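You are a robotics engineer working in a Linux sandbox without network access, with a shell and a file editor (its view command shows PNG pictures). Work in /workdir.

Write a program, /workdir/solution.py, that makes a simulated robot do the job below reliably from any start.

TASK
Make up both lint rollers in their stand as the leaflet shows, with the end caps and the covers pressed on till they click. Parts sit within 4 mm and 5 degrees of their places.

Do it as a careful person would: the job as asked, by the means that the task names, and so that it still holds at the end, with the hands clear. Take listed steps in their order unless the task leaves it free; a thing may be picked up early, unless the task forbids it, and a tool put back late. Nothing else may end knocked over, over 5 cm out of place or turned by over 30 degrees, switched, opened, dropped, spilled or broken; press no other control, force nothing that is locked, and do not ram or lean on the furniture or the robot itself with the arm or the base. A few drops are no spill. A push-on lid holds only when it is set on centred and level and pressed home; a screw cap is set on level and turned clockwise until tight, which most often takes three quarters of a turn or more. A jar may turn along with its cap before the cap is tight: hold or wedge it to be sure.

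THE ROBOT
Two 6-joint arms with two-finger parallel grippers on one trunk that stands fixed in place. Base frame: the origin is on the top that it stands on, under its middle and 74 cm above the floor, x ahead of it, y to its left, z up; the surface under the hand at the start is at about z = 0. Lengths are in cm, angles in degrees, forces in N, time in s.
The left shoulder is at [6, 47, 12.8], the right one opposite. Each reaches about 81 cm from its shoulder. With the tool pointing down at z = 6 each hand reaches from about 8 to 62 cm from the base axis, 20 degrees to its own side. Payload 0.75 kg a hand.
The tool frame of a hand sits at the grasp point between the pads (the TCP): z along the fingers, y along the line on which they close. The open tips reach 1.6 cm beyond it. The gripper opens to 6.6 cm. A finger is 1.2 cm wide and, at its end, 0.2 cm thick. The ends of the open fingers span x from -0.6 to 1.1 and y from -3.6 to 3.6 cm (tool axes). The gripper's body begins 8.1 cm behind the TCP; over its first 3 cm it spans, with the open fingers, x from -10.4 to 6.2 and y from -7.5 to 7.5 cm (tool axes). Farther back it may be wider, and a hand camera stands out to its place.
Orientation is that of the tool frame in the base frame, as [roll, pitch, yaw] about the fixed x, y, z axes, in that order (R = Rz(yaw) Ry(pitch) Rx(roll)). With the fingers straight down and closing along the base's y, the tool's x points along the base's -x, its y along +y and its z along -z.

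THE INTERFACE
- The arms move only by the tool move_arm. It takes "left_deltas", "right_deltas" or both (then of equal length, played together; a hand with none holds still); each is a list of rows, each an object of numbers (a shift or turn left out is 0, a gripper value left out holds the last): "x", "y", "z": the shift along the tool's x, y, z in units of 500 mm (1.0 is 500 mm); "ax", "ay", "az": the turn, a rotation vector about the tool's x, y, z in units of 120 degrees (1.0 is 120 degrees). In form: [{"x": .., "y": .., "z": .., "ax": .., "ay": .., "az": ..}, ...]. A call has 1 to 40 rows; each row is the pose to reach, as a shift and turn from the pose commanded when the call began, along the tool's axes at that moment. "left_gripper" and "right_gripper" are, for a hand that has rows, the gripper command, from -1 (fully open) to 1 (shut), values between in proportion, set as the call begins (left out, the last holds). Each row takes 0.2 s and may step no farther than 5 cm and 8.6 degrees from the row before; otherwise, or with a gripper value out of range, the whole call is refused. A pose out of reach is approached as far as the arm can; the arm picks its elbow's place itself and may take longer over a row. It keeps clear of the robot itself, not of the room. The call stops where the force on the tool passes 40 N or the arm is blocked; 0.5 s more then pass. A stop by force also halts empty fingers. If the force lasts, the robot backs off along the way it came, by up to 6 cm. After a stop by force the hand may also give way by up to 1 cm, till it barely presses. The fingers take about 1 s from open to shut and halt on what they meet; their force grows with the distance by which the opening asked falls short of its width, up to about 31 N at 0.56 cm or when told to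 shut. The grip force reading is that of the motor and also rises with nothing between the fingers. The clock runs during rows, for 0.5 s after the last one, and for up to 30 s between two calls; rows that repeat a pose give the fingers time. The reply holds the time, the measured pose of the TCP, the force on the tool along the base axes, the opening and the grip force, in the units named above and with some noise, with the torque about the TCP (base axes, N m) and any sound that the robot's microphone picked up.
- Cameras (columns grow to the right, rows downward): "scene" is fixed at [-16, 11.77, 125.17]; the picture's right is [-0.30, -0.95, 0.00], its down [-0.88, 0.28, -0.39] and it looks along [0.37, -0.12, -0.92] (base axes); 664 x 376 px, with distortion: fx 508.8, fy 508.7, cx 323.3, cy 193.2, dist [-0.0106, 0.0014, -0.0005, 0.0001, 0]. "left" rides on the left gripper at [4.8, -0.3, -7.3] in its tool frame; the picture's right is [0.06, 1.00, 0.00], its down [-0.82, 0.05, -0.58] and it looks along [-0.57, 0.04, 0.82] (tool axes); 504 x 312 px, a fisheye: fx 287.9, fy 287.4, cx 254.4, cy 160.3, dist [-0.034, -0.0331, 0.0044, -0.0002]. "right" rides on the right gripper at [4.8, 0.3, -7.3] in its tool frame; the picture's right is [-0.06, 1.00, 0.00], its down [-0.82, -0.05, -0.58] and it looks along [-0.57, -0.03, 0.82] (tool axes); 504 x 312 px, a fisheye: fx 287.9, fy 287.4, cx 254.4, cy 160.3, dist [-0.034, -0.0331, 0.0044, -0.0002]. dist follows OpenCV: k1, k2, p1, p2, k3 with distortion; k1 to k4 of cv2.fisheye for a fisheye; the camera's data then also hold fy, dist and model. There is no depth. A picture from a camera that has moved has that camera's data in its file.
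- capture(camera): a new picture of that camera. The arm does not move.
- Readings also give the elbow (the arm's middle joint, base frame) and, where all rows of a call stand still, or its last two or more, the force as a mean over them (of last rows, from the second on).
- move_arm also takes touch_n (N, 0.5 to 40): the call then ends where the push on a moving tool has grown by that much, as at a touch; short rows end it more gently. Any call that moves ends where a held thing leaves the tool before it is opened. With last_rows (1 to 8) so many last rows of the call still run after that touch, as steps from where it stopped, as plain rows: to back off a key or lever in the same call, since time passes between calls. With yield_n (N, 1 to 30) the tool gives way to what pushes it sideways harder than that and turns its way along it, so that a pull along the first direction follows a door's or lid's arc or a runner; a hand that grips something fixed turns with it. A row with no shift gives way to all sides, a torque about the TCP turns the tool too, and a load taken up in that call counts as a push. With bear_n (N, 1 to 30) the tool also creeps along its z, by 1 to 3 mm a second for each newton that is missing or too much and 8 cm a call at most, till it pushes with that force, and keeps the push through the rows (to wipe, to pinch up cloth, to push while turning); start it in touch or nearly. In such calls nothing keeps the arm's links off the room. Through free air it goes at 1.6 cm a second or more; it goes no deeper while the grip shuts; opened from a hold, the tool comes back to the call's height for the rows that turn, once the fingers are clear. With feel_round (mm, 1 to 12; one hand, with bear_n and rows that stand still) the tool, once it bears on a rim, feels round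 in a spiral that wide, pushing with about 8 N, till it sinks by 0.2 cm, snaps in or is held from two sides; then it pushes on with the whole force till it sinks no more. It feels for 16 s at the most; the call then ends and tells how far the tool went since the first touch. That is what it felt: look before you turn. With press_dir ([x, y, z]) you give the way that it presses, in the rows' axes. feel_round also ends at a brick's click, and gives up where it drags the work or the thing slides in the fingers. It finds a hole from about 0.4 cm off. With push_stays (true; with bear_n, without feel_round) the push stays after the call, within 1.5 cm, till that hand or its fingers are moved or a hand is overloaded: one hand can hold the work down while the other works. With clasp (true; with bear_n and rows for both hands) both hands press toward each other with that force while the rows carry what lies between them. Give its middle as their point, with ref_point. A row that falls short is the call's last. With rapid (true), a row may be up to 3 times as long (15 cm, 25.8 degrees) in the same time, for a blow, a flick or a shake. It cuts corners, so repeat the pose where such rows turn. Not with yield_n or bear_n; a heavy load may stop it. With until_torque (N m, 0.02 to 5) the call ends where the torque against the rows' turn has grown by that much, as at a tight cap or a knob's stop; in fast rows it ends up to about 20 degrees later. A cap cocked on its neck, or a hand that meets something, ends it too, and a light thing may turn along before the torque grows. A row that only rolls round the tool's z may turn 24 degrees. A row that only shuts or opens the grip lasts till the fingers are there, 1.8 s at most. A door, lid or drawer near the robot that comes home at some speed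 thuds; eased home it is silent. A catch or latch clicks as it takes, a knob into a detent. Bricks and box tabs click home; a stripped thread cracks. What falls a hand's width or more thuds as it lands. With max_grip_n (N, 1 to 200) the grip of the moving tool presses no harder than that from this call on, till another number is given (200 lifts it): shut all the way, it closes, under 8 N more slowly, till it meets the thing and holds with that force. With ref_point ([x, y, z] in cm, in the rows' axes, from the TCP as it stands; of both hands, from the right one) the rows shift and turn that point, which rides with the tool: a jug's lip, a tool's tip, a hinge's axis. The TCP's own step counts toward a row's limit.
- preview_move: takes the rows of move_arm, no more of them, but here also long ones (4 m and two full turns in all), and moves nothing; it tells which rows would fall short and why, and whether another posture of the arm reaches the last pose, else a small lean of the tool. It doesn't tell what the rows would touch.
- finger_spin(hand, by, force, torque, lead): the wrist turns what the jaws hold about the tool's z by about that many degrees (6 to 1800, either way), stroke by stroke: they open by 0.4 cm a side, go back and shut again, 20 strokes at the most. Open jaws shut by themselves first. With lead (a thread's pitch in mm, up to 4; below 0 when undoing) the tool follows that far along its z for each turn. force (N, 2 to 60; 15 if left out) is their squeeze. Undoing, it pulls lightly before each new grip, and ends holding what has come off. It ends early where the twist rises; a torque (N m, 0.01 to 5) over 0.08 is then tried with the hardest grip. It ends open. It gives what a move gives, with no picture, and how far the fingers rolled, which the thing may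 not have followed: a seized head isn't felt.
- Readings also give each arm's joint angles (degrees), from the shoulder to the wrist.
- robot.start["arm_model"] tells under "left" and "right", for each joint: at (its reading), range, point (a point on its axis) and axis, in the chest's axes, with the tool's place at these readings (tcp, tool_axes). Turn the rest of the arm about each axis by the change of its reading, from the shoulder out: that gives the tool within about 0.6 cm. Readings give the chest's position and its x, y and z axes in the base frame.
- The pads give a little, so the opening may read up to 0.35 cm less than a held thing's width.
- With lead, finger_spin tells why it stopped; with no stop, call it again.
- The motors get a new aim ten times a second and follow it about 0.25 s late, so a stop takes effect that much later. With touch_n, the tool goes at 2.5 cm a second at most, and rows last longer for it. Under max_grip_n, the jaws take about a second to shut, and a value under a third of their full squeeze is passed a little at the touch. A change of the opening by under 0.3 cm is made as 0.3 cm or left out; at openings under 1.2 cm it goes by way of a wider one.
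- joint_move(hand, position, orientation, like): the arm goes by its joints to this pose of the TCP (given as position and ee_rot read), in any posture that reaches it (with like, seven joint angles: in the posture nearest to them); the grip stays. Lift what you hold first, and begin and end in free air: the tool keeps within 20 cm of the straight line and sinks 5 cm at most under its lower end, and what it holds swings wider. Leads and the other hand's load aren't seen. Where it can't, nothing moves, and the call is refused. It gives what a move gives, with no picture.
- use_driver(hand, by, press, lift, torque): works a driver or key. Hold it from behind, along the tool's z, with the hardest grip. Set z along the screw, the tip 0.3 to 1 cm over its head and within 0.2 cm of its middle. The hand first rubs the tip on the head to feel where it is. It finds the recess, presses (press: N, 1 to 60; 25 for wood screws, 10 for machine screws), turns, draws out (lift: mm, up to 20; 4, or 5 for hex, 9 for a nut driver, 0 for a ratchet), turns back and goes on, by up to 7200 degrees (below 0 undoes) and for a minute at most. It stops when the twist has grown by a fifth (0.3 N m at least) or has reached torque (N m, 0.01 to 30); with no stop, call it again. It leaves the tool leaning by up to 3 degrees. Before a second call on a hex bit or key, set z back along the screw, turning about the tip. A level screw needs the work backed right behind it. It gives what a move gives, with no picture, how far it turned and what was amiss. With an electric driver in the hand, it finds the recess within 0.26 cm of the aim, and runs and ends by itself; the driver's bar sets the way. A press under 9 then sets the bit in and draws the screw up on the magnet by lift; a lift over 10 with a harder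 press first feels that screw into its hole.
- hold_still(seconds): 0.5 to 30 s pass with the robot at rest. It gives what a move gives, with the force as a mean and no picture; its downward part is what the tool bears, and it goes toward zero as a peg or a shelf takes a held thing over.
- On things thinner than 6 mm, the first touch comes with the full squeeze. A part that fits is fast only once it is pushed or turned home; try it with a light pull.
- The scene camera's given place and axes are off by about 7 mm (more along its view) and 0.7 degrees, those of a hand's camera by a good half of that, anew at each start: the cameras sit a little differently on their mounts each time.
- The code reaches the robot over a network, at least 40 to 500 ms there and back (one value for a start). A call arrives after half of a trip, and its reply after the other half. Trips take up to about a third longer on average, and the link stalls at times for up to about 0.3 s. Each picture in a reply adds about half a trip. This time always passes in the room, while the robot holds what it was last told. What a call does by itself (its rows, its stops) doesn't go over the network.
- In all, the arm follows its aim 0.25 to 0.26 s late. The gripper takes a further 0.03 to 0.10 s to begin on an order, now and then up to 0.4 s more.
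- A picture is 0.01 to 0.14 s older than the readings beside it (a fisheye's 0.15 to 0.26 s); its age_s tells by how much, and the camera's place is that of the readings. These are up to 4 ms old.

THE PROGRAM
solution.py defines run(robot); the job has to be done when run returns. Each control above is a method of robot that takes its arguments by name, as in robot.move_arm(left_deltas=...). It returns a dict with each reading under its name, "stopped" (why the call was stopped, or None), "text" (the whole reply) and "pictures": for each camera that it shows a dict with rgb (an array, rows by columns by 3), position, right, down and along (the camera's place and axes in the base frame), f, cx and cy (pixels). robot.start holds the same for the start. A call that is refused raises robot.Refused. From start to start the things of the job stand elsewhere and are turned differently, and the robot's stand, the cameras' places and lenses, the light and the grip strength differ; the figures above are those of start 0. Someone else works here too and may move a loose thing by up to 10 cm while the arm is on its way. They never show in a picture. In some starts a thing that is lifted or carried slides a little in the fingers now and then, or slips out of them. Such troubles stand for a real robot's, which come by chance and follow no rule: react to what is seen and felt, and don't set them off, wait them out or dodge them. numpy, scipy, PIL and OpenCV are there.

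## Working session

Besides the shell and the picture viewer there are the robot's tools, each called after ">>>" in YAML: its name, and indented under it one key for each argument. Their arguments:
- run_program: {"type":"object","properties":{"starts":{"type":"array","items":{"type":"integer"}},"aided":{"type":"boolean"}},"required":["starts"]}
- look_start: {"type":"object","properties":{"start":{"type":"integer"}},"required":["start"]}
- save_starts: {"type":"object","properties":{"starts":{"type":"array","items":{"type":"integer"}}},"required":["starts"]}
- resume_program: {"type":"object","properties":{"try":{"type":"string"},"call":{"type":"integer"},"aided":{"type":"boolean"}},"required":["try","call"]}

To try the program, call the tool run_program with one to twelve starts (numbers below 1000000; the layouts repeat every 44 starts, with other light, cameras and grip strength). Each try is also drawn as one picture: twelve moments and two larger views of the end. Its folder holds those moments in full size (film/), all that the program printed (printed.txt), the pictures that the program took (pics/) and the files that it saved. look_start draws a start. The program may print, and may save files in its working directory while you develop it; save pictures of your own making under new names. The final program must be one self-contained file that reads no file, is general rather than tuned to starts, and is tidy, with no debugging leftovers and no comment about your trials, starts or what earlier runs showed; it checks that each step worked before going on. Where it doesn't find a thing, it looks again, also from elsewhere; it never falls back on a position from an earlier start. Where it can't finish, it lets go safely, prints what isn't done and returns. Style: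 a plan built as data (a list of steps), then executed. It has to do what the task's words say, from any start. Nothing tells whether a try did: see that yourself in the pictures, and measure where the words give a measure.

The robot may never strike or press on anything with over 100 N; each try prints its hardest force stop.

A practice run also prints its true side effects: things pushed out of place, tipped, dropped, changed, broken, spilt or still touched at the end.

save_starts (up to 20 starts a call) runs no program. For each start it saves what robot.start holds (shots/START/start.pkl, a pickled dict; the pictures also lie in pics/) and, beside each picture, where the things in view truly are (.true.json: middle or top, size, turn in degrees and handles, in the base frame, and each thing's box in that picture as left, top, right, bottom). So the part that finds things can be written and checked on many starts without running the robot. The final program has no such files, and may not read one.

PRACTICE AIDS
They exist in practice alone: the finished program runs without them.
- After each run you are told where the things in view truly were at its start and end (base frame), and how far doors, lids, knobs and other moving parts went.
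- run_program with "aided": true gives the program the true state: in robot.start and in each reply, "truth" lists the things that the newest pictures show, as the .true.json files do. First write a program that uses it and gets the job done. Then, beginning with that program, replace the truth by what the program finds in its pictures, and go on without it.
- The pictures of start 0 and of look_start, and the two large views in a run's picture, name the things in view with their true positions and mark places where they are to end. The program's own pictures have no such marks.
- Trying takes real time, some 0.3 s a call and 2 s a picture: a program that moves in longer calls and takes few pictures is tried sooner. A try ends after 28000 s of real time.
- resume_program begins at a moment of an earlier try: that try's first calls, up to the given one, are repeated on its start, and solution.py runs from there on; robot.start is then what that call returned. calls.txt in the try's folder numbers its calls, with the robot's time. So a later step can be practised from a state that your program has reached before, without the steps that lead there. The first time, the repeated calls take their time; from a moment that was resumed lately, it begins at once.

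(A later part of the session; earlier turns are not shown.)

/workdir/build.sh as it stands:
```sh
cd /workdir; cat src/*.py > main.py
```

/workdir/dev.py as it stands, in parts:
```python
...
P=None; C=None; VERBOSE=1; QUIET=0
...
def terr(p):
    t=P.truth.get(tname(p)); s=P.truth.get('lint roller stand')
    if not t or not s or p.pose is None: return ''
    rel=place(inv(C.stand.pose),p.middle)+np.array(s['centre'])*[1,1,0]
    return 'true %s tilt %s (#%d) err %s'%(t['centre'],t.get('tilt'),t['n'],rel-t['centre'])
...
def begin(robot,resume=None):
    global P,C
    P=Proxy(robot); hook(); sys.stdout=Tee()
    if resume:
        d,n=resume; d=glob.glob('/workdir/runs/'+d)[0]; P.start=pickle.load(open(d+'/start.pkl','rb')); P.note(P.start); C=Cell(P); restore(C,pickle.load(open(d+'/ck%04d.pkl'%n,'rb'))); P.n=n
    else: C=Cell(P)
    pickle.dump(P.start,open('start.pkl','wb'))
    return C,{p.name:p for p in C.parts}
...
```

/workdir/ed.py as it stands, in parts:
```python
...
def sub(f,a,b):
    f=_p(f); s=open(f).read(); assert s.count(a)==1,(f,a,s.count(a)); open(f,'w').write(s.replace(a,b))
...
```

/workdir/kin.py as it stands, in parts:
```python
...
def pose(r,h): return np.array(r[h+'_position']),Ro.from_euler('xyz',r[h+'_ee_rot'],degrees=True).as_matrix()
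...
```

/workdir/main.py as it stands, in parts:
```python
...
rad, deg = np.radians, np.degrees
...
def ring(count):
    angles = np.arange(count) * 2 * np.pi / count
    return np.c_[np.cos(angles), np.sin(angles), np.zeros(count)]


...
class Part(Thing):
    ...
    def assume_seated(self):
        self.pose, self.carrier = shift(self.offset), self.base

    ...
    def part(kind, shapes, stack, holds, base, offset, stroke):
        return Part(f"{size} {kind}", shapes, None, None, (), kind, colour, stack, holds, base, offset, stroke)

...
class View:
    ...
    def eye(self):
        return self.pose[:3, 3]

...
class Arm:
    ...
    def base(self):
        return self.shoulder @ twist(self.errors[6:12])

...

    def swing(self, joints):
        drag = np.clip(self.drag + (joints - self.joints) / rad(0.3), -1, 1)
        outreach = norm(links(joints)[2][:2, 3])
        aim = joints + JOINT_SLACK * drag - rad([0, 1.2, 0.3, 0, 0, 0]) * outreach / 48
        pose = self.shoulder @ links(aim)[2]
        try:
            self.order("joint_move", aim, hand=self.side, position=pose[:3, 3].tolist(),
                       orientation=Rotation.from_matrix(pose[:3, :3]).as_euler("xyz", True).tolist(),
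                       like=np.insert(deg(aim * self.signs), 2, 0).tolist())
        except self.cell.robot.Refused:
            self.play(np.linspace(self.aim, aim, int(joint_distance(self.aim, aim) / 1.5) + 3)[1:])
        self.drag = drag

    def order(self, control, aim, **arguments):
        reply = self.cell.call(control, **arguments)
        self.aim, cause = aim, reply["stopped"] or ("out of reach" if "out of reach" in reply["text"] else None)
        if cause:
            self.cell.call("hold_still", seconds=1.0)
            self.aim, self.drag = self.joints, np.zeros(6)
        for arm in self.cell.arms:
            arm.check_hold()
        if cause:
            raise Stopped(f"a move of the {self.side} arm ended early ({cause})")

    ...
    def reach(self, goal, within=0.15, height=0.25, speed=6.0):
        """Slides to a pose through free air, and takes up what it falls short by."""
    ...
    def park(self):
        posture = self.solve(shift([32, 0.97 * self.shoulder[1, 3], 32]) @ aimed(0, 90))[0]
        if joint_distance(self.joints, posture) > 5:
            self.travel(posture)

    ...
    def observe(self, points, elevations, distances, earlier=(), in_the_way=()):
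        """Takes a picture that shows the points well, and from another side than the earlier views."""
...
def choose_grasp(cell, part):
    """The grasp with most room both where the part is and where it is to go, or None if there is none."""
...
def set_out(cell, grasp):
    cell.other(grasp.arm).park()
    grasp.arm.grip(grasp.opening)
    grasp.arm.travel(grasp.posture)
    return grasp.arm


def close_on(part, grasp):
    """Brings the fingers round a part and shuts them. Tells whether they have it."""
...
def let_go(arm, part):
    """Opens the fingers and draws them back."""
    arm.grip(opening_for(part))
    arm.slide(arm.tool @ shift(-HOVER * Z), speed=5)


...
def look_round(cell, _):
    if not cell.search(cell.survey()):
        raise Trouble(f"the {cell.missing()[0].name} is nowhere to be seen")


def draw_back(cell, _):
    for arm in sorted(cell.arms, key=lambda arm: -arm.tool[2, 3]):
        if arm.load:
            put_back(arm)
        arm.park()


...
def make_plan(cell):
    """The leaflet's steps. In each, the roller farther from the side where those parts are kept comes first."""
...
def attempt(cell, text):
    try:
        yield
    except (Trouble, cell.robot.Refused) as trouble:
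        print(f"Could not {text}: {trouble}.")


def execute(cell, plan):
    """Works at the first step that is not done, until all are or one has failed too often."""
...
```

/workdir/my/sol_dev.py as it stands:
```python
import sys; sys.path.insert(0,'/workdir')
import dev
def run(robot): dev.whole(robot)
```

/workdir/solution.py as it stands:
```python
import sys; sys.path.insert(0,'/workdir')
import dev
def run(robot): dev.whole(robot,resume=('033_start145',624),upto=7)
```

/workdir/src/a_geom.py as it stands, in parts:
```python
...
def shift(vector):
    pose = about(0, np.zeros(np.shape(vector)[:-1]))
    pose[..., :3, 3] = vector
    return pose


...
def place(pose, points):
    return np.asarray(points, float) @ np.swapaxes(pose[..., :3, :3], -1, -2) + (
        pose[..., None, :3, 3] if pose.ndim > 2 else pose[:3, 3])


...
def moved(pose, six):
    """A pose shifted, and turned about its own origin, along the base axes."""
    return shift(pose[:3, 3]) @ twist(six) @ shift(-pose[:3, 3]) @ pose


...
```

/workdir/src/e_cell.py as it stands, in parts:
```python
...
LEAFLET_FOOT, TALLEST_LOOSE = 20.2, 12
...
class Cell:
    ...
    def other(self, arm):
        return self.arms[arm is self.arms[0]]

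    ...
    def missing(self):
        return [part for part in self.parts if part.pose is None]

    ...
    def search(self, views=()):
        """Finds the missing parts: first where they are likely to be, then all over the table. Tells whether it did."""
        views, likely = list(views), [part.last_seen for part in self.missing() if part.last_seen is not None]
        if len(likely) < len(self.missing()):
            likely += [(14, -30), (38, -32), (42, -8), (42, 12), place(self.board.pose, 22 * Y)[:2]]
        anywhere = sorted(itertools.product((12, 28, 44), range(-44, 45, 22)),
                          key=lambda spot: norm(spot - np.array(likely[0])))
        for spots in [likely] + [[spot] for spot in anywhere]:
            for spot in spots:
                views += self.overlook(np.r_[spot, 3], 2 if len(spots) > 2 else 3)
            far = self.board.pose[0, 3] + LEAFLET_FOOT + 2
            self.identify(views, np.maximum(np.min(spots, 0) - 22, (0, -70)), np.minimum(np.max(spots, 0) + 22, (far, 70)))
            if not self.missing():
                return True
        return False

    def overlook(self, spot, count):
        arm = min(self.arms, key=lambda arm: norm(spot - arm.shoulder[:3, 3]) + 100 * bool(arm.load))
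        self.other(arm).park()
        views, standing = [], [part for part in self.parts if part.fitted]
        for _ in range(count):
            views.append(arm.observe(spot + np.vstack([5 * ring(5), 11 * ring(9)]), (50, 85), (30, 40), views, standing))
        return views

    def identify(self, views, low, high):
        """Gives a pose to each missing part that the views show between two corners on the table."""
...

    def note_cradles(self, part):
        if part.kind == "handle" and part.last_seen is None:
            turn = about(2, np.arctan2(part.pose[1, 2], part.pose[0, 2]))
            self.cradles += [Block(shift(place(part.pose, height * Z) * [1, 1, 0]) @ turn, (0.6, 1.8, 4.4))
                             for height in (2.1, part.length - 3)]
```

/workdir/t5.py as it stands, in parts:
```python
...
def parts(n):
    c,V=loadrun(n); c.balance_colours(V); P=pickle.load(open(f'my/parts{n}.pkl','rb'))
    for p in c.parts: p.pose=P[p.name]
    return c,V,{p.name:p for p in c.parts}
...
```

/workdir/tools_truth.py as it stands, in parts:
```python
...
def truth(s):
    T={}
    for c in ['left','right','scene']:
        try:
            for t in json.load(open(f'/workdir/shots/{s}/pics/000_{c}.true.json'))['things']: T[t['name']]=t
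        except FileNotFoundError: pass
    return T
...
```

```bash
cd /workdir && cat src/g_steps.py src/h_plan.py
```

```text
# ---------------------------------------------------------------- the steps

def set_out(cell, grasp):
    cell.other(grasp.arm).park()
    grasp.arm.grip(grasp.opening)
    grasp.arm.travel(grasp.posture)
    return grasp.arm


def close_on(part, grasp):
    """Brings the fingers round a part and shuts them. Tells whether they have it."""
    arm, goal = grasp.arm, part.world @ grasp.hold
    if arm.creep(goal, goal[:3, 2], 0.9) > 0.45:
        return False
    arm.reach(goal, within=0.12, height=0.15, speed=4)
    arm.grip(0, KINDS[part.kind].squeeze)
    if abs(arm.opening - part.width + 0.1) > 0.6:
        arm.grip(grasp.opening)
        return False
    return True


def still_there(arm, part, slides=()):
    """Corrects the pose of a loose part by a picture from the hand. Tells whether it is still at its place.

    A move along its own axis hardly shows in its edges, so it may also be sought at some slides that way.
    """
    view, pose, middle, fits = arm.look(), part.pose, part.middle, []
    for slide, doubt, handicap in [(0, 0.4, 0)] + [(slide, 1.0, 0.04) for slide in slides]:
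        part.pose = pose @ shift(slide * Z)
        fits.append((fit({part: part.resting(doubt)}, [view], doubt)[0] - handicap, part.pose))
    merit, part.pose = max(fits, key=lambda result: result[0])
    return merit > 0.2 and norm(part.middle - middle) < 1.8


def take(cell, part, grasp):
    """Picks a part up, looking at it on the way in since it may have been moved."""
    arm = set_out(cell, grasp)
    with arm.close_work(extra=4):
        there = still_there(arm, part, (0, 2, -2, 4, -4) if part.lying else (0,))
        if there:
            arm.reach(part.world @ grasp.hold @ shift(-3.5 * Z), within=0.25, speed=4)
        if not (there and still_there(arm, part) and close_on(part, grasp)):
            part.lose()
            raise Trouble(f"the {part.name} is not where it was")
    part.pose, part.carrier, part.clicked = inv(grasp.hold), arm, False
    above = shift(LIFT * Z) @ arm.tool
    part.taken_from = arm.postures_along([arm.tool, above])[-1], arm.tool
    arm.slide(above, speed=5)


def let_go(arm, part):
    """Opens the fingers and draws them back."""
    arm.grip(opening_for(part))
    arm.slide(arm.tool @ shift(-HOVER * Z), speed=5)


def put_back(arm):
    """Lays the part that an arm holds down where it came from."""
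    part = arm.load
    arm.cell.other(arm).park()
    arm.travel(part.taken_from[0])
    arm.creep(part.taken_from[1], -Z, 0.5)
    part.lose()
    let_go(arm, part)


def make_room(cell, part):
    """Lays aside the loose part nearest to one that is hemmed in."""
    loose = [other for other in cell.things()[1:] if other is not part and not other.carrier]
    for other in sorted(loose, key=lambda other: norm(other.middle - part.middle) - other.length / 2):
        if grasp := choose_grasp(cell, other):
            take(cell, other, grasp)
            other.taken_from = choose_spot(cell, other)
            put_back(grasp.arm)
            return


def held_over_seat(part, height):
    """The tool pose that holds the part so high over its seat."""
    return in_line(part.world, part.seat @ shift(height * Z)) @ inv(part.pose)


def carry(cell, part):
    """Brings a held part over its seat, from the side that leaves the arm most room."""
    arm = part.carrier
    tools = about(2, rad(ALL_ROUND)) @ inv(part.pose)
    cost, postures = awkwardness(arm, ways_in(part, tools), opening_for(part), cell.blocks())
    if np.isinf(cost.min()):
        raise Trouble(f"the {part.name} cannot be put in as it is held")
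    cell.other(arm).park()
    arm.travel(postures[np.argmin(cost), 0])


def look_at(cell, part, arm, count):
    """Pictures of a part and what it goes on: so many from the other hand, and one from this."""
    reach = min(part.length, 7) if part.carrier is arm else part.length
    points = place(part.world, np.outer(np.linspace(-7, reach, 9), Z))
    beside = [other for other in cell.parts if other.fitted and other.colour != part.colour]
    views = []
    for _ in range(count):
        views.append(cell.other(arm).observe(points[points[:, 2] > 3], (0, 45), (18, 32), views, beside))
    return views + [arm.look()]


def footing(cell, part):
    """Puts what is under a part back at its proper place, and tells how it may be off."""
    under = [other for other in cell.parts if other.fitted and other.colour == part.colour and other is not part]
    cell.stand.pose = cell.stand_home
    for other in under:
        other.assume_seated()
    return {other: other.seated() for other in under} or {cell.stand: (np.eye(4), [0.2, 0.2, 0.15, 0, 0, 0.005])}


def measure(cell, part, views):
    """Measures a part against what it goes on. Tells whether both were seen."""
    seen = fit({part: part.free(0.6), **footing(cell, part)}, views, 0.8, nudge=True)
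    return min(seen[0], max(seen[1:])) > 0.25


def line_up(cell, part):
    """Measures a held part, which may have turned or slid between the pads, until it is in line with its seat."""
    arm, pads = part.carrier, shift(TIP - KINDS[part.kind].beyond * Z)
    turns = pads @ about(1, np.array([0, 1, -1, 2, -2]) * min(0.3, 2.5 / part.length)) @ inv(pads)
    slides = shift(np.outer([1, -1], min(1.8, part.length / 3) * Z))
    for _ in range(4):
        before, views = part.pose, look_at(cell, part, arm, 2)
        fit_best(part, [*(turns @ before), *(before @ slides)], views, 1.0)
        if part.pose is None or not measure(cell, part, views):
            part.pose = before
            cell.find_stand(cell.other(arm))
        elif part.misplacement()[0] < 1 and part.misplacement()[2] < 5:
            return
        else:
            carry(cell, part)
    raise Trouble(f"the {part.name} cannot be seen well enough")


def lower(arm, part):
    """Slides a part down to its seat, in short steps while it enters."""
    arm.reach(held_over_seat(part, part.stroke + 1.2), within=0.2, height=0.3, speed=3)
    with arm.close_work(extra=0.5):
        for height, step in ((max(part.stroke - 3.5, 0.05), 0.4), (0.05, 1.0)):
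            if part.misplacement()[1] > height + 0.45:
                left = arm.creep(held_over_seat(part, height), -part.seat[:3, 2], step)
                if left > KINDS[part.kind].short:
                    raise Trouble(f"the {part.name} did not go on")


def check_seat(cell, part, arm):
    """Makes sure that a part stands on its seat."""
    found, part.fitted = None, False
    for count in (1, 2, 2):
        part.assume_seated()
        if part.kind == "cover":
            part.fitted = covered(cell, part, look_at(cell, part, arm, 2))
        elif measure(cell, part, look_at(cell, part, arm, count)):
            found, (beside, above, lean) = part.world, part.misplacement()
            unpressed = KINDS[part.kind].clicks and not part.clicked
            part.fitted = beside < 0.5 and above < (1.0 if unpressed else 0.4) and lean < 8
        if part.fitted:
            return
        cell.find_stand(cell.other(arm))
    part.lose()
    part.pose = found
    raise Trouble(f"the {part.name} is not on its seat")


def covered(cell, cover, views):
    """The edges of a cover that is on are faint, but it tints the roll under it."""
    roll = next(part for part in cell.parts if (part.kind, part.colour) == ("roll", cover.colour))
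    roll.shapes[0].colour = "tinted"
    fits = [(fit(footing(cell, cover), views, doubt, nudge=True), cover.base.pose) for doubt in (0.25, 0.8)]
    seen, cover.base.pose = max(fits, key=lambda result: sum(result[0]))
    axis = place(roll.world, np.outer(np.linspace(0.2, 0.7, 8), roll.length * Z))
    tint = likeness(f"clear {cover.colour}", np.hstack([view.samples(axis) for view in views[:-1]]))
    return max(seen) > 0.25 and (tint > 0.2).sum() > len(tint) / 2


def set_in_place(cell, part):
    """Takes a part and puts it on its seat. What may have rolled near it is first looked for afresh."""
    if part.pose is not None and not part.carrier:
        middle = part.middle
        for other in cell.things()[1:]:
            if other.may_roll and norm(other.middle - middle) < 25:
                other.lose()
    if cell.missing() and not cell.search() and part.pose is None:
        part.assume_seated()
    if not part.carrier:
        grasp = choose_grasp(cell, part)
        if grasp is None:
            make_room(cell, part)
            part.lose()
            raise Trouble(f"there was no room to grip the {part.name}")
        take(cell, part, grasp)
    arm = cell.nearest_arm()
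    if part.carrier in cell.arms:
        arm, snaps = part.carrier, cell.snaps
        carry(cell, part)
        line_up(cell, part)
        lower(arm, part)
        part.hand_to(part.base)
        part.clicked = cell.snaps > snaps
        let_go(arm, part)
    check_seat(cell, part, arm)


def press_home(cell, part):
    """Presses on a part with the shut fingertips, harder and harder until it clicks."""
    push = choose_push(cell, part)
    arm, touch, snaps = set_out(cell, push), part.world @ push.hold, cell.snaps
    with arm.close_work():
        arm.reach(shift(1.2 * Z) @ touch)
        arm.creep(shift(-Z) @ touch, -Z, 0.4, limit=0.4)
        at_touch = arm.aim
        with contextlib.suppress(Stopped):
            for _ in range(10):
                if cell.snaps == snaps and gap(touch, arm.tool)[2] > -1:
                    arm.slide(arm.tool, push=-5 * Z)
            arm.play(np.linspace(arm.aim, at_touch, 4)[1:])
        part.clicked = cell.snaps > snaps
    arm.reach(shift(4 * Z) @ touch, within=0.6, height=0.8)
    arm.grip(FULL_OPENING)
    check_seat(cell, part, arm)
    if not part.clicked:
        raise Trouble(f"the {part.name} did not click")


def leans(cell, cover):
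    """Whether the roller under a cover is seen to lean twice running."""
    for _ in range(2):
        arm = cell.nearest_arm()
        arm.park()
        check_seat(cell, cover, arm)
        if cover.base.misplacement()[2] < 1:
            return False
    return True


def stand_upright(cell, cover):
    """A roller has some play in its socket: if it leans there, takes it by its cover and rights it."""
    cover.upright = not leans(cell, cover)
    if not cover.upright:
        grasp = choose_grasp(cell, cover)
        if grasp is None:
            raise Trouble(f"there is no way to grip the {cover.name}")
        arm, foot = set_out(cell, grasp), cover.base.world @ shift(cover.base.stroke / 2 * Z)
        arm.reach(cover.world @ grasp.hold @ shift(-3.5 * Z), within=0.25, speed=4)
        if close_on(cover, grasp):
            arm.reach(in_line(foot, shift(foot[:3, 3])) @ inv(foot) @ cover.world @ grasp.hold, within=0.1, speed=2)
        let_go(arm, cover)


def look_round(cell, _):
    if not cell.search(cell.survey()):
        raise Trouble(f"the {cell.missing()[0].name} is nowhere to be seen")


def draw_back(cell, _):
    for arm in sorted(cell.arms, key=lambda arm: -arm.tool[2, 3]):
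        if arm.load:
            put_back(arm)
        arm.park()


# ---------------------------------------------------------------- the plan

ATTEMPTS = 10


@dataclass
class Step:
    text: str
    action: object
    part: Part = None
    sign: str = None  # what holds of the part once the step is done, and as long as it stays done
    attempts: int = 0
    finished: bool = False

    @property
    def done(self):
        return getattr(self.part, self.sign) if self.part else self.finished


def make_plan(cell):
    """The leaflet's steps. In each, the roller farther from the side where those parts are kept comes first."""
    plan = [Step("look over the workplace", look_round)]
    for kind, handling in KINDS.items():
        pair = [part for part in cell.parts if part.kind == kind]
        for part in reversed(pair) if kind == "handle" else pair:
            plan.append(Step(f"set the {part.name} in its place", set_in_place, part, "fitted"))
            if handling.clicks:
                plan.append(Step(f"press the {part.name} on till it clicks", press_home, part, "clicked"))
    plan += [Step(f"stand the roller with the {part.name} upright", stand_upright, part, "upright")
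             for part in cell.parts if part.kind == "cover"]
    return plan + [Step("draw the hands back", draw_back)]


@contextlib.contextmanager
def attempt(cell, text):
    try:
        yield
    except (Trouble, cell.robot.Refused) as trouble:
        print(f"Could not {text}: {trouble}.")


def execute(cell, plan):
    """Works at the first step that is not done, until all are or one has failed too often."""
    while (step := next((step for step in plan if not step.done), None)) and step.attempts < ATTEMPTS:
        step.attempts += 1
        with attempt(cell, step.text):
            step.action(cell, step.part)
            step.finished = True
            cell.setbacks.clear()
        for arm in cell.arms:
            if arm.load and (arm.load is not step.part or step.attempts % 2 == 0):
                with attempt(cell, f"lay the {arm.load.name} down"):
                    put_back(arm)
    if step:
        with attempt(cell, "clear the hands"):
            draw_back(cell, None)


def run(robot):
    warnings.filterwarnings("ignore", "Gimbal lock")
    cell = Cell(robot)
    plan = make_plan(cell)
    execute(cell, plan)
    left = [step.text for step in plan if not step.done]
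    print("Not done: " + "; ".join(left) + "." if left else "Both lint rollers are made up.")
```

```bash
cd /workdir && sh build.sh && cp my/sol_dev.py solution.py && cat rep.py
```

```text
import sys,glob,re,numpy as np
def vec(s): return np.array([float(x) for x in s.split()])
for d in sorted(sum([glob.glob('runs/'+a) for a in sys.argv[1:]],[]),key=lambda d:(d[5:8],int(d.split('start')[1]))):
    L=open(d+'/log.txt').read().splitlines(); print('##',d); clicks=[]; seen=set()
    for i,l in enumerate(L):
        if 'heard: snap' in l:
            m=re.search(r'F \[(.*?)\]',L[i+1]); clicks.append((L[i+1].split()[2],vec(m.group(1))[2]) if m else '?')
        elif 'refused' in l or 'TEXT' in l:
            k=re.sub(r'[-\d. ]+','',l)[:90]
            if k not in seen: print(re.sub(' +',' ',l)[:260])
            seen.add(k)
        elif 'inhand' in l:
            a,b=map(vec,re.findall(r'\[(.*?)\]',l))
            if np.abs(a).max()>.7 or np.abs(b).max()>5: print(l)
        elif ' fit ' in l and 'err' in l:
            q=float(l.split(' moved')[0].split()[-1]); e=vec(re.search(r'err \[(.*?)\]',l).group(1)); first=' fit ' not in L[i-1]; own=l.rstrip().endswith('mis')
            if first and (q<.3 or np.abs(e).max()>(.5 if own else .25)): print(l[:170])
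        elif 'covered' in l:
            o=vec(re.search(r'top off \[(.*?)\]',l).group(1))
            if 'False' in l or np.hypot(*o)>.25: print(l[:170])
        elif 'MISSING' in l: print(l)
        elif l.startswith('     ') and 'err' in l and np.abs(vec(re.search(r'err \[(.*?)\]',l).group(1))).max()>.35: print(l[:170])
        elif l.startswith('Could'):
            if l not in seen: print(l[:150])
            seen.add(l)
    print('   clicks',' '.join('%s%.0f'%('' if c[0]=='press_home' else c[0]+':',c[1]) if c!='?' else c for c in clicks))
```

>>> run_program:
  starts: [152,153]
  aided: true

```text
start 152: the program ran to its end; ended at 1337 s after 865 calls; force stops 0; side effects: none; picture: runs/037_start152/film.png
truly, at the start (base frame, cm): large roller handle middle [32.3, 25.9, 4.2], turned -90.0 degrees; large sticky roll middle [18.4, -15.3, 5.8], turned -164.0 degrees; small roller handle middle [31.3, 15.9, 4.2], turned -90.0 degrees; small sticky roll middle [19.1, -30.1, 4.8], turned -57.0 degrees; large end cap middle [40.6, 6.4, 1.6], turned -54.0 degrees; large roller cover middle [35.1, -20.1, 3.4], turned -136.0 degrees; small end cap middle [45.5, -9.9, 1.6], turned -140.0 degrees; small roller cover middle [46.8, -26.3, 2.9], turned 138.0 degrees; lint roller stand middle [29.5, -1.0, 3.3], turned -90.0 degrees; lint roller board middle [32.5, -1.0, 2.2], turned -90.0 degrees; lint roller leaflet middle [62.0, -1.0, 13.3], turned -90.0 degrees
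truly, at the end (base frame, cm): large roller handle middle [30.1, 3.8, 12.3], turned 132.0 degrees; large sticky roll middle [30.2, 3.8, 16.6], turned -148.0 degrees; small roller handle middle [30.1, -5.8, 11.3], turned -126.0 degrees; small sticky roll middle [30.1, -5.8, 15.6], turned -1.0 degrees; large end cap middle [30.1, 3.8, 22.5], turned 78.0 degrees; large roller cover middle [30.1, 3.8, 17.4], turned 128.0 degrees; small end cap middle [30.1, -5.8, 20.5], turned -163.0 degrees; small roller cover middle [30.1, -5.8, 16.4], turned -168.0 degrees
LEFT t=1337 [] RETRIES []

start 153: the program ran to its end; ended at 1277 s after 898 calls; force stops 0; side effects: none; picture: runs/037_start153/film.png
truly, at the start (base frame, cm): large roller handle middle [32.3, 26.0, 4.2], turned -90.0 degrees; large sticky roll middle [27.1, -24.2, 5.8], turned 67.0 degrees; small roller handle middle [31.3, 15.9, 4.2], turned -90.0 degrees; small sticky roll middle [19.8, -26.9, 4.8], turned 144.0 degrees; large end cap middle [47.5, -22.8, 1.6], turned 174.0 degrees; large roller cover middle [47.4, -11.8, 3.4], turned 95.0 degrees; small end cap middle [39.5, -17.8, 1.6], turned 144.0 degrees; small roller cover middle [34.9, -30.3, 2.9], turned 175.0 degrees; lint roller stand middle [29.5, -1.0, 3.3], turned -90.0 degrees; lint roller board middle [32.5, -1.0, 2.2], turned -90.0 degrees; lint roller leaflet middle [62.0, -1.0, 13.3], turned -90.0 degrees
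truly, at the end (base frame, cm): large roller handle middle [30.1, 3.8, 12.3], turned 138.0 degrees; large sticky roll middle [30.0, 3.8, 16.6], turned -63.0 degrees; small roller handle middle [30.1, -5.8, 11.3], turned 139.0 degrees; small sticky roll middle [30.1, -5.8, 15.6], turned 147.0 degrees; large end cap middle [30.1, 3.8, 22.5], turned -163.0 degrees; large roller cover middle [30.1, 3.8, 17.4], turned -97.0 degrees; small end cap middle [30.1, -5.8, 20.5], turned 110.0 degrees; small roller cover middle [30.1, -5.8, 16.4], turned -110.0 degrees
LEFT t=1277 [] RETRIES []
```

View /workdir/runs/037_start152/film.png

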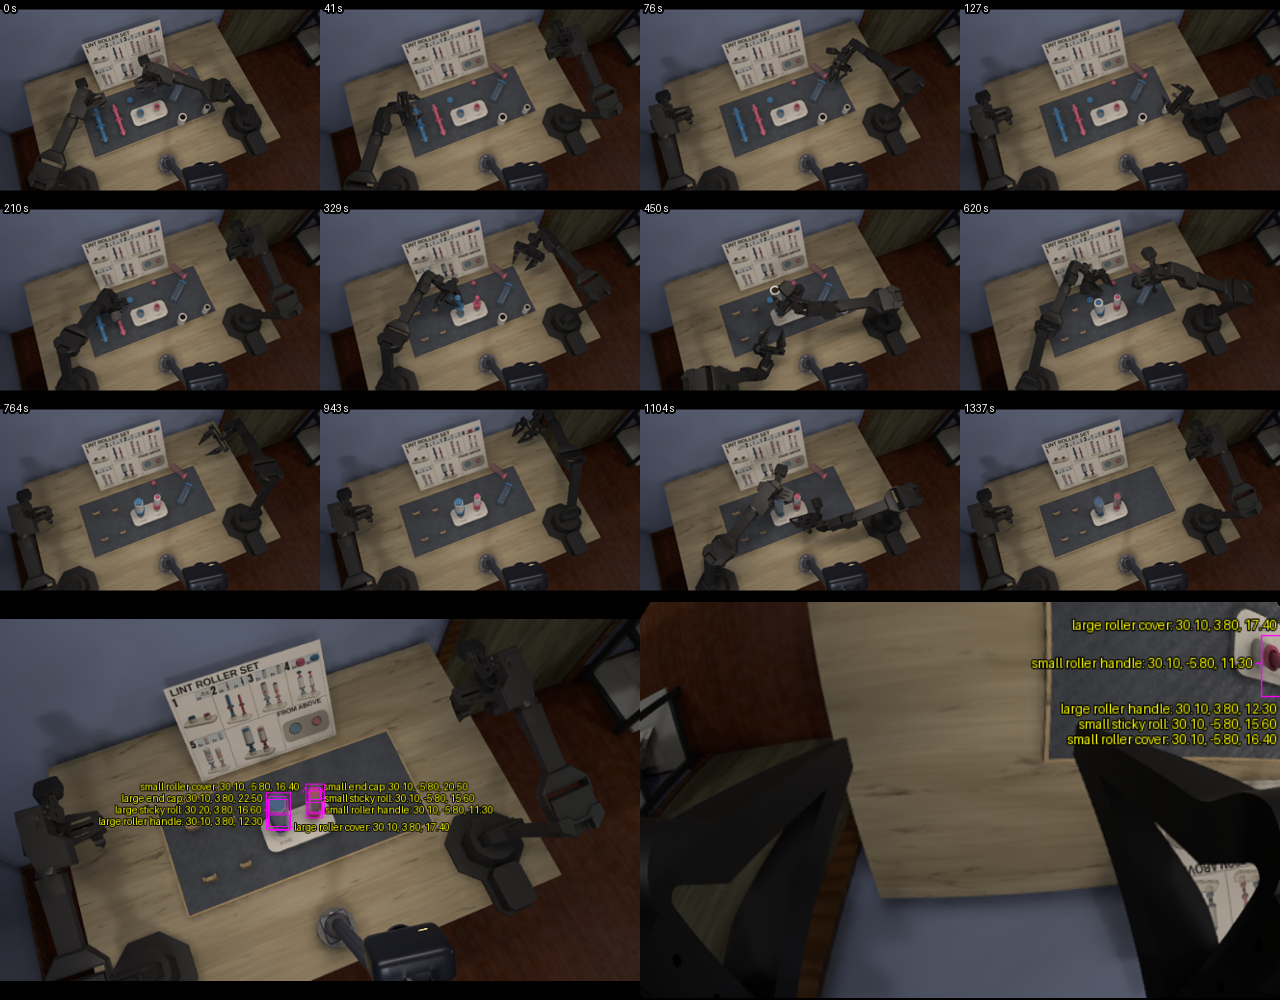

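```bash
cd /workdir && python3 rep.py '037*' | grep -v "found no way there"; awk 'length>120{print FILENAME": "FNR": "length}' src/*.py; python3 -m pyflakes main.py 2>&1 | head
```

```text
## runs/037_start152
  #206 inhand large handle shift [ 0.16 -0.04 -0.46] turn [ -0.22 -21.7    0.82]
  #269 fit large roll 0.50 moved 0.66 cm 0.5 deg true [18.4, -15.3, 5.8] tilt 0 (#269) err [-0.59  0.03 -0.07] mis 
   clicks 16 22 19 18
## runs/037_start153
   clicks 23 22 28 24
src/e_cell.py: 180: 123
src/e_cell.py: 190: 121
python3.13: No module named pyflakes
```

```bash
cd /workdir && grep "^==" runs/037_start153/log.txt | tail -6; cat > solution.py <<'EOF'
import sys; sys.path.insert(0,'/workdir')
import dev
from dev import *
def run(robot):
    c,N=dev.begin(robot,('037_start153',CK))
    for name,ax in (('large cover',0),('small cover',1)):
        cover=N[name]; grasp=M.choose_grasp(c,cover); arm=set_out(c,grasp)
        arm.reach(cover.world @ grasp.hold @ shift(-3.5 * Z), within=0.25, speed=4)
        print('closed',close_on(cover,grasp))
        foot=cover.base.world @ shift(cover.base.stroke / 2 * Z)
        arm.reach(moved(foot,np.r_[0,0,0,rad(3)*np.eye(3)[ax]])@inv(foot)@arm.tool,within=.1,speed=2)
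        v=c.other(arm).observe(place(cover.world,np.outer(np.linspace(-7,10,5),Z)),(0,45),(25,35)); dev.P.capture(camera='scene'); print('held',dev.terr(cover))
        let_go(arm,cover); arm.park(); dev.P.capture(camera='scene'); print('released',dev.terr(cover),dev.P.truth['lint roller stand'])
    plan=M.make_plan(c); plan[0].finished=True
    M.execute(c,plan); print('LEFT',[s.text for s in plan if not s.done],[(s.text,s.attempts) for s in plan if s.attempts])
EOF
CK=$(grep "^==" runs/037_start153/log.txt | grep "stand the roller" | head -1 | sed 's/== #\([0-9]*\).*/\1/'); echo $CK; sed -i "s/CK/$CK/" solution.py
```

```text
== #747 t=1057 begin set the small cover in its place
== #827 t=1176 begin press the small cover on till it clicks
== #863 t=1231 begin stand the roller with the large cover upright
== #878 t=1252 begin stand the roller with the small cover upright
== #891 t=1271 begin draw the hands back
== #894 t=1277 end
863
```

>>> resume_program:
  try: "037_start153"
  call: 863
  aided: true

```text
start 153: the program ran to its end; ended at 1435 s after 137 calls; force stops 0; side effects: none; picture: runs/038_start153/film.png
truly, at the start (base frame, cm): large roller handle middle [32.3, 26.0, 4.2], turned -90.0 degrees; large sticky roll middle [27.1, -24.2, 5.8], turned 67.0 degrees; small roller handle middle [31.3, 15.9, 4.2], turned -90.0 degrees; small sticky roll middle [19.8, -26.9, 4.8], turned 144.0 degrees; large end cap middle [47.5, -22.8, 1.6], turned 174.0 degrees; large roller cover middle [47.4, -11.8, 3.4], turned 95.0 degrees; small end cap middle [39.5, -17.8, 1.6], turned 144.0 degrees; small roller cover middle [34.9, -30.3, 2.9], turned 175.0 degrees; lint roller stand middle [29.5, -1.0, 3.3], turned -90.0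 degrees; lint roller board middle [32.5, -1.0, 2.2], turned -90.0 degrees; lint roller leaflet middle [62.0, -1.0, 13.3], turned -90.0 degrees
truly, at the end (base frame, cm): large roller handle middle [30.1, 3.9, 12.3], turned 138.0 degrees; large sticky roll middle [30.1, 3.9, 16.6], turned -63.0 degrees; small roller handle middle [30.1, -5.8, 11.3], turned 138.0 degrees; small sticky roll middle [30.2, -5.8, 15.6], turned 146.0 degrees; large end cap middle [30.1, 3.9, 22.5], turned -162.0 degrees; large roller cover middle [30.1, 3.9, 17.4], turned -95.0 degrees; small end cap middle [30.1, -5.8, 20.5], turned 109.0 degrees; small roller cover middle [30.1, -5.8, 16.4], turned -109.0 degrees
LEFT [] [('stand the roller with the large cover upright', 1), ('stand the roller with the small cover upright', 2), ('draw the hands back', 1)]
```

```bash
cd /workdir && grep -v "slide" runs/038_start153/log.txt | cut -c1-220 | head -70
```

```text
  grasp left h 8.8 pitch 15 cam over tool z [ 0.84 -0.49 -0.26] open 6.6 0.5 s
closed True
held true [30.1, 3.1, 17.4] tilt 3 (#888) err [-0.07  0.76 -0.05]
released true [29.9, 3.5, 17.4] tilt 2 (#894) err [ 0.13  0.36 -0.05] {'name': 'lint roller stand', 'centre': [29.5, -1.0, 3.3], 'size': [20.0, 10.0, 4.9], 'yaw': -90.0, 'tilt': 0, 'foot_top_z': [0.8, 5.7], 'n': 894}
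  grasp right h 6.8 pitch 15 cam over tool z [ 0.    0.97 -0.26] open 6.0 0.6 s
closed True
held true [30.9, -5.7, 16.4] tilt 4 (#912) err [-0.83 -0.11 -0.02]
released true [30.7, -5.7, 16.4] tilt 3 (#919) err [-0.63 -0.11 -0.02] {'name': 'lint roller stand', 'centre': [29.5, -1.0, 3.3], 'size': [20.0, 10.0, 4.9], 'yaw': -90.0, 'tilt': 0, 'foot_top_z': [0.8, 5.7], 'n': 919}
  #938 fit large handle 0.61 moved 0.12 cm 0.2 deg true [30.1, 3.9, 12.3] tilt 0 (#938) err [-0.04 -0.   -0.08] mis [ 0.11 -0.05  0.21]
  #938 fit large roll 0.65 moved 0.11 cm 0.2 deg true [30.1, 3.9, 16.6] tilt 0 (#938) err [-0.05 -0.01 -0.07] mis [0.01 0.01 0.  ]
  #938 fit large cap 0.16 moved 0.19 cm 0.2 deg true [30.1, 3.9, 22.5] tilt 0 (#938) err [-0.11 -0.03 -0.07] mis [ 0.04 -0.09  0.  ]
  #938 fit large handle 0.63 moved 0.12 cm 0.2 deg true [30.1, 3.9, 12.3] tilt 0 (#938) err [-0.04 -0.   -0.08] mis [ 0.11 -0.05  0.19]
  #938 fit large roll 0.64 moved 0.11 cm 0.2 deg true [30.1, 3.9, 16.6] tilt 0 (#938) err [-0.04 -0.01 -0.07] mis [0.01 0.01 0.  ]
  #938 fit large cap 0.18 moved 0.19 cm 0.2 deg true [30.1, 3.9, 22.5] tilt 0 (#938) err [-0.1  -0.04 -0.07] mis [ 0.04 -0.09  0.  ]
  #938 covered True tint 1.00 of 16 top off [-0.07  0.08] true [30.1, 3.9, 17.4] tilt 0 (#938) err [-0.05 -0.01 -0.01]
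  #953 fit small handle 0.69 moved 0.35 cm 2.5 deg true [30.4, -5.7, 11.3] tilt 3 (#953) err [ 0.05 -0.07 -0.03] mis [0.07 0.01 2.54]
  #953 fit small roll 0.66 moved 0.58 cm 2.5 deg true [30.7, -5.7, 15.6] tilt 3 (#953) err [-0.04  0.   -0.05] mis [ 0.05 -0.01  0.  ]
  #953 fit small cap 0.42 moved 0.78 cm 2.5 deg true [30.9, -5.7, 20.5] tilt 3 (#953) err [-0.03 -0.01  0.03] mis [ 0.04 -0.03  0.  ]
  #953 fit small handle 0.69 moved 0.28 cm 2.6 deg true [30.4, -5.7, 11.3] tilt 3 (#953) err [-0.02 -0.1  -0.07] mis [ 0.15 -0.03  2.6 ]
  #953 fit small roll 0.63 moved 0.52 cm 2.6 deg true [30.7, -5.7, 15.6] tilt 3 (#953) err [-0.1  -0.01 -0.05] mis [0.05 0.02 0.  ]
  #953 fit small cap 0.48 moved 0.73 cm 2.6 deg true [30.9, -5.7, 20.5] tilt 3 (#953) err [-0.09 -0.02 -0.07] mis [ 0.05 -0.1   0.  ]
  #953 covered True tint 1.00 of 16 top off [0.74 0.16] true [30.7, -5.7, 16.4] tilt 3 (#953) err [-0.1  -0.03 -0.  ]
  #968 fit small handle 0.64 moved 0.36 cm 2.7 deg true [30.4, -5.7, 11.3] tilt 3 (#968) err [ 0.04 -0.03 -0.09] mis [ 0.09 -0.05  2.69]
  #968 fit small roll 0.31 moved 0.61 cm 2.7 deg true [30.7, -5.7, 15.6] tilt 3 (#968) err [-0.01  0.03 -0.08] mis [0.06 0.01 0.  ]
  #968 fit small cap 0.53 moved 0.77 cm 2.7 deg true [30.9, -5.7, 20.5] tilt 3 (#968) err [-0.07  0.07 -0.03] mis [ 0.03 -0.04  0.  ]
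  #968 fit small handle 0.64 moved 0.38 cm 2.7 deg true [30.4, -5.7, 11.3] tilt 3 (#968) err [ 0.05 -0.02 -0.09] mis [ 0.07 -0.05  2.7 ]
  #968 fit small roll 0.33 moved 0.64 cm 2.7 deg true [30.7, -5.7, 15.6] tilt 3 (#968) err [ 0.01  0.05 -0.1 ] mis [ 0.06 -0.    0.  ]
  #968 fit small cap 0.53 moved 0.78 cm 2.7 deg true [30.9, -5.7, 20.5] tilt 3 (#968) err [-0.06  0.08 -0.03] mis [ 0.03 -0.02  0.  ]
  #968 covered True tint 1.00 of 16 top off [0.84 0.24] true [30.7, -5.7, 16.4] tilt 3 (#968) err [-0.01  0.05 -0.03]
  grasp right h 4.3 pitch 15 cam over tool z [ 0.86  0.4  -0.3 ] open 6.0 0.5 s
  #997 fit small handle 0.66 moved 0.05 cm 0.4 deg true [30.1, -5.8, 11.3] tilt 0 (#997) err [-0.04 -0.05 -0.05] mis [ 0.07 -0.02  0.41]
  #997 fit small roll 0.69 moved 0.04 cm 0.4 deg true [30.2, -5.8, 15.6] tilt 0 (#997) err [-0.11  0.01 -0.05] mis [ 0.06 -0.    0.  ]
  #997 fit small cap 0.46 moved 0.15 cm 0.4 deg true [30.1, -5.8, 20.5] tilt 0 (#997) err [-0.12 -0.01 -0.02] mis [ 0.03 -0.07  0.  ]
  #997 fit small handle 0.67 moved 0.07 cm 0.4 deg true [30.1, -5.8, 11.3] tilt 0 (#997) err [-0.04 -0.06 -0.07] mis [ 0.07 -0.04  0.36]
  #997 fit small roll 0.69 moved 0.05 cm 0.4 deg true [30.2, -5.8, 15.6] tilt 0 (#997) err [-0.11  0.   -0.07] mis [0.06 0.   0.  ]
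  #997 fit small cap 0.45 moved 0.16 cm 0.4 deg true [30.1, -5.8, 20.5] tilt 0 (#997) err [-0.12 -0.02 -0.03] mis [ 0.04 -0.06  0.  ]
  #997 covered True tint 1.00 of 16 top off [-0.09  0.03] true [30.1, -5.8, 16.4] tilt 0 (#997) err [-0.07 -0.03 -0.  ]
LEFT [] [('stand the roller with the large cover upright', 1), ('stand the roller with the small cover upright', 2), ('draw the hands back', 1)]
```

```bash
cd /workdir && cp -r src src_038 && python3 - <<'EOF'
from ed import sub
sub('src/e_cell.py','''            far = self.board.pose[0, 3] + LEAFLET_FOOT + 2
            self.identify(views, np.maximum(np.min(spots, 0) - 22, (0, -70)), np.minimum(np.max(spots, 0) + 22, (far, 70)))
''','''            corners = np.min(spots, 0) - 22, np.max(spots, 0) + 22
            self.identify(views, *np.clip(corners, (0, -70), (self.board.pose[0, 3] + LEAFLET_FOOT + 2, 70)))
''')
sub('src/e_cell.py','''    def overlook(self, spot, count):
        arm = min(self.arms, key=lambda arm: norm(spot - arm.shoulder[:3, 3]) + 100 * bool(arm.load))
        self.other(arm).park()
        views, standing = [], [part for part in self.parts if part.fitted]
        for _ in range(count):
            views.append(arm.observe(spot + np.vstack([5 * ring(5), 11 * ring(9)]), (50, 85), (30, 40), views, standing))
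''','''    def overlook(self, spot, count):
        """So many pictures of the table round a spot, from the nearer free hand."""
        arm = min(self.arms, key=lambda arm: norm(spot - arm.shoulder[:3, 3]) + 100 * bool(arm.load))
        self.other(arm).park()
        points = spot + np.vstack([5 * ring(5), 11 * ring(9)])
        views, standing = [], [part for part in self.parts if part.fitted]
        for _ in range(count):
            views.append(arm.observe(points, (50, 85), (30, 40), views, standing))
''')
sub('src/e_cell.py','''    def note_cradles(self, part):
''','''    def note_cradles(self, part):
        """A handle is first found on two cradles, which stay in the way after it has been taken."""
''')
sub('src/g_steps.py','''    if cell.missing() and not cell.search() and part.pose is None:
        part.assume_seated()
''','''    if cell.missing() and not cell.search() and part.pose is None:
        part.assume_seated()  # the one place not yet looked at; check_seat tells whether it is there
''')
sub('src/g_steps.py','''def set_out(cell, grasp):
''','''def set_out(cell, grasp):
    """Brings the hand to where its way in begins, with the other one out of the way."""
''')
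sub('src/g_steps.py','''def look_round(cell, _):
''','''def look_round(cell, _):
    """Calibrates both arms and finds all the parts."""
''')
sub('src/g_steps.py','''def draw_back(cell, _):
''','''def draw_back(cell, _):
    """Lays down whatever is still held and takes both hands clear of the work."""
''')
sub('src/d_arm.py','''    def swing(self, joints):
''','''    def swing(self, joints):
        """Goes to a posture by the joints, aiming past it by their friction and sag."""
''')
sub('src/d_arm.py','''    def order(self, control, aim, **arguments):
''','''    def order(self, control, aim, **arguments):
        """Gives the robot a move, and makes sure that it ran through and that nothing held was lost."""
''')
sub('src/h_plan.py','''def attempt(cell, text):
''','''def attempt(cell, text):
    """Reports what goes wrong in here and carries on."""
''')
EOF
sh build.sh; awk 'length>120{print FILENAME": "FNR": "length}' main.py
python3 - <<'EOF'
import ast,re,collections
s=open('/workdir/main.py').read(); t=ast.parse(s)
words=collections.Counter(re.findall(r'[A-Za-z_]\w*',s))
defs=set()
for n in ast.walk(t):
    if isinstance(n,(ast.FunctionDef,ast.ClassDef)): defs.add(n.name)
    if isinstance(n,ast.Name) and isinstance(n.ctx,ast.Store): defs.add(n.id)
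    if isinstance(n,ast.Attribute) and isinstance(n.ctx,ast.Store): defs.add(n.attr)
    if isinstance(n,ast.arg): defs.add(n.arg)
    if isinstance(n,ast.alias): defs.add((n.asname or n.name).split('.')[0])
print('used once:',[d for d in defs if words[d]<2])
for f in ast.walk(t):
    if isinstance(f,ast.FunctionDef):
        st={n.id for n in ast.walk(f) if isinstance(n,ast.Name) and isinstance(n.ctx,ast.Store)}|{a.arg for a in f.args.args}
        ld={n.id for n in ast.walk(f) if isinstance(n,ast.Name) and isinstance(n.ctx,ast.Load)}
        u=st-ld-{'_','self'}
        if u: print(f.name,'unused',u)
print([l for l in s.splitlines() if re.search(r'truth|open\(|pickle|imwrite|print\(|start \d|trial|run \d',l)])
EOF
```

```text
used once: ['run', '__post_init__']
['        print(f"Could not {text}: {trouble}.")', '    print("Not done: " + "; ".join(left) + "." if left else "Both lint rollers are made up.")']
```

```bash
cd /workdir && cp main.py solution.py && python3 -c "import solution; print(solution.run)" && ls runs | sed 's/.*start//' | sort -n | uniq | tail -3 && md5sum solution.py
```

```text
<function run at 0x7f80efd236a0>
151
152
153
4cc6b9e26761f543402cd9a00617a9e1  solution.py
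```

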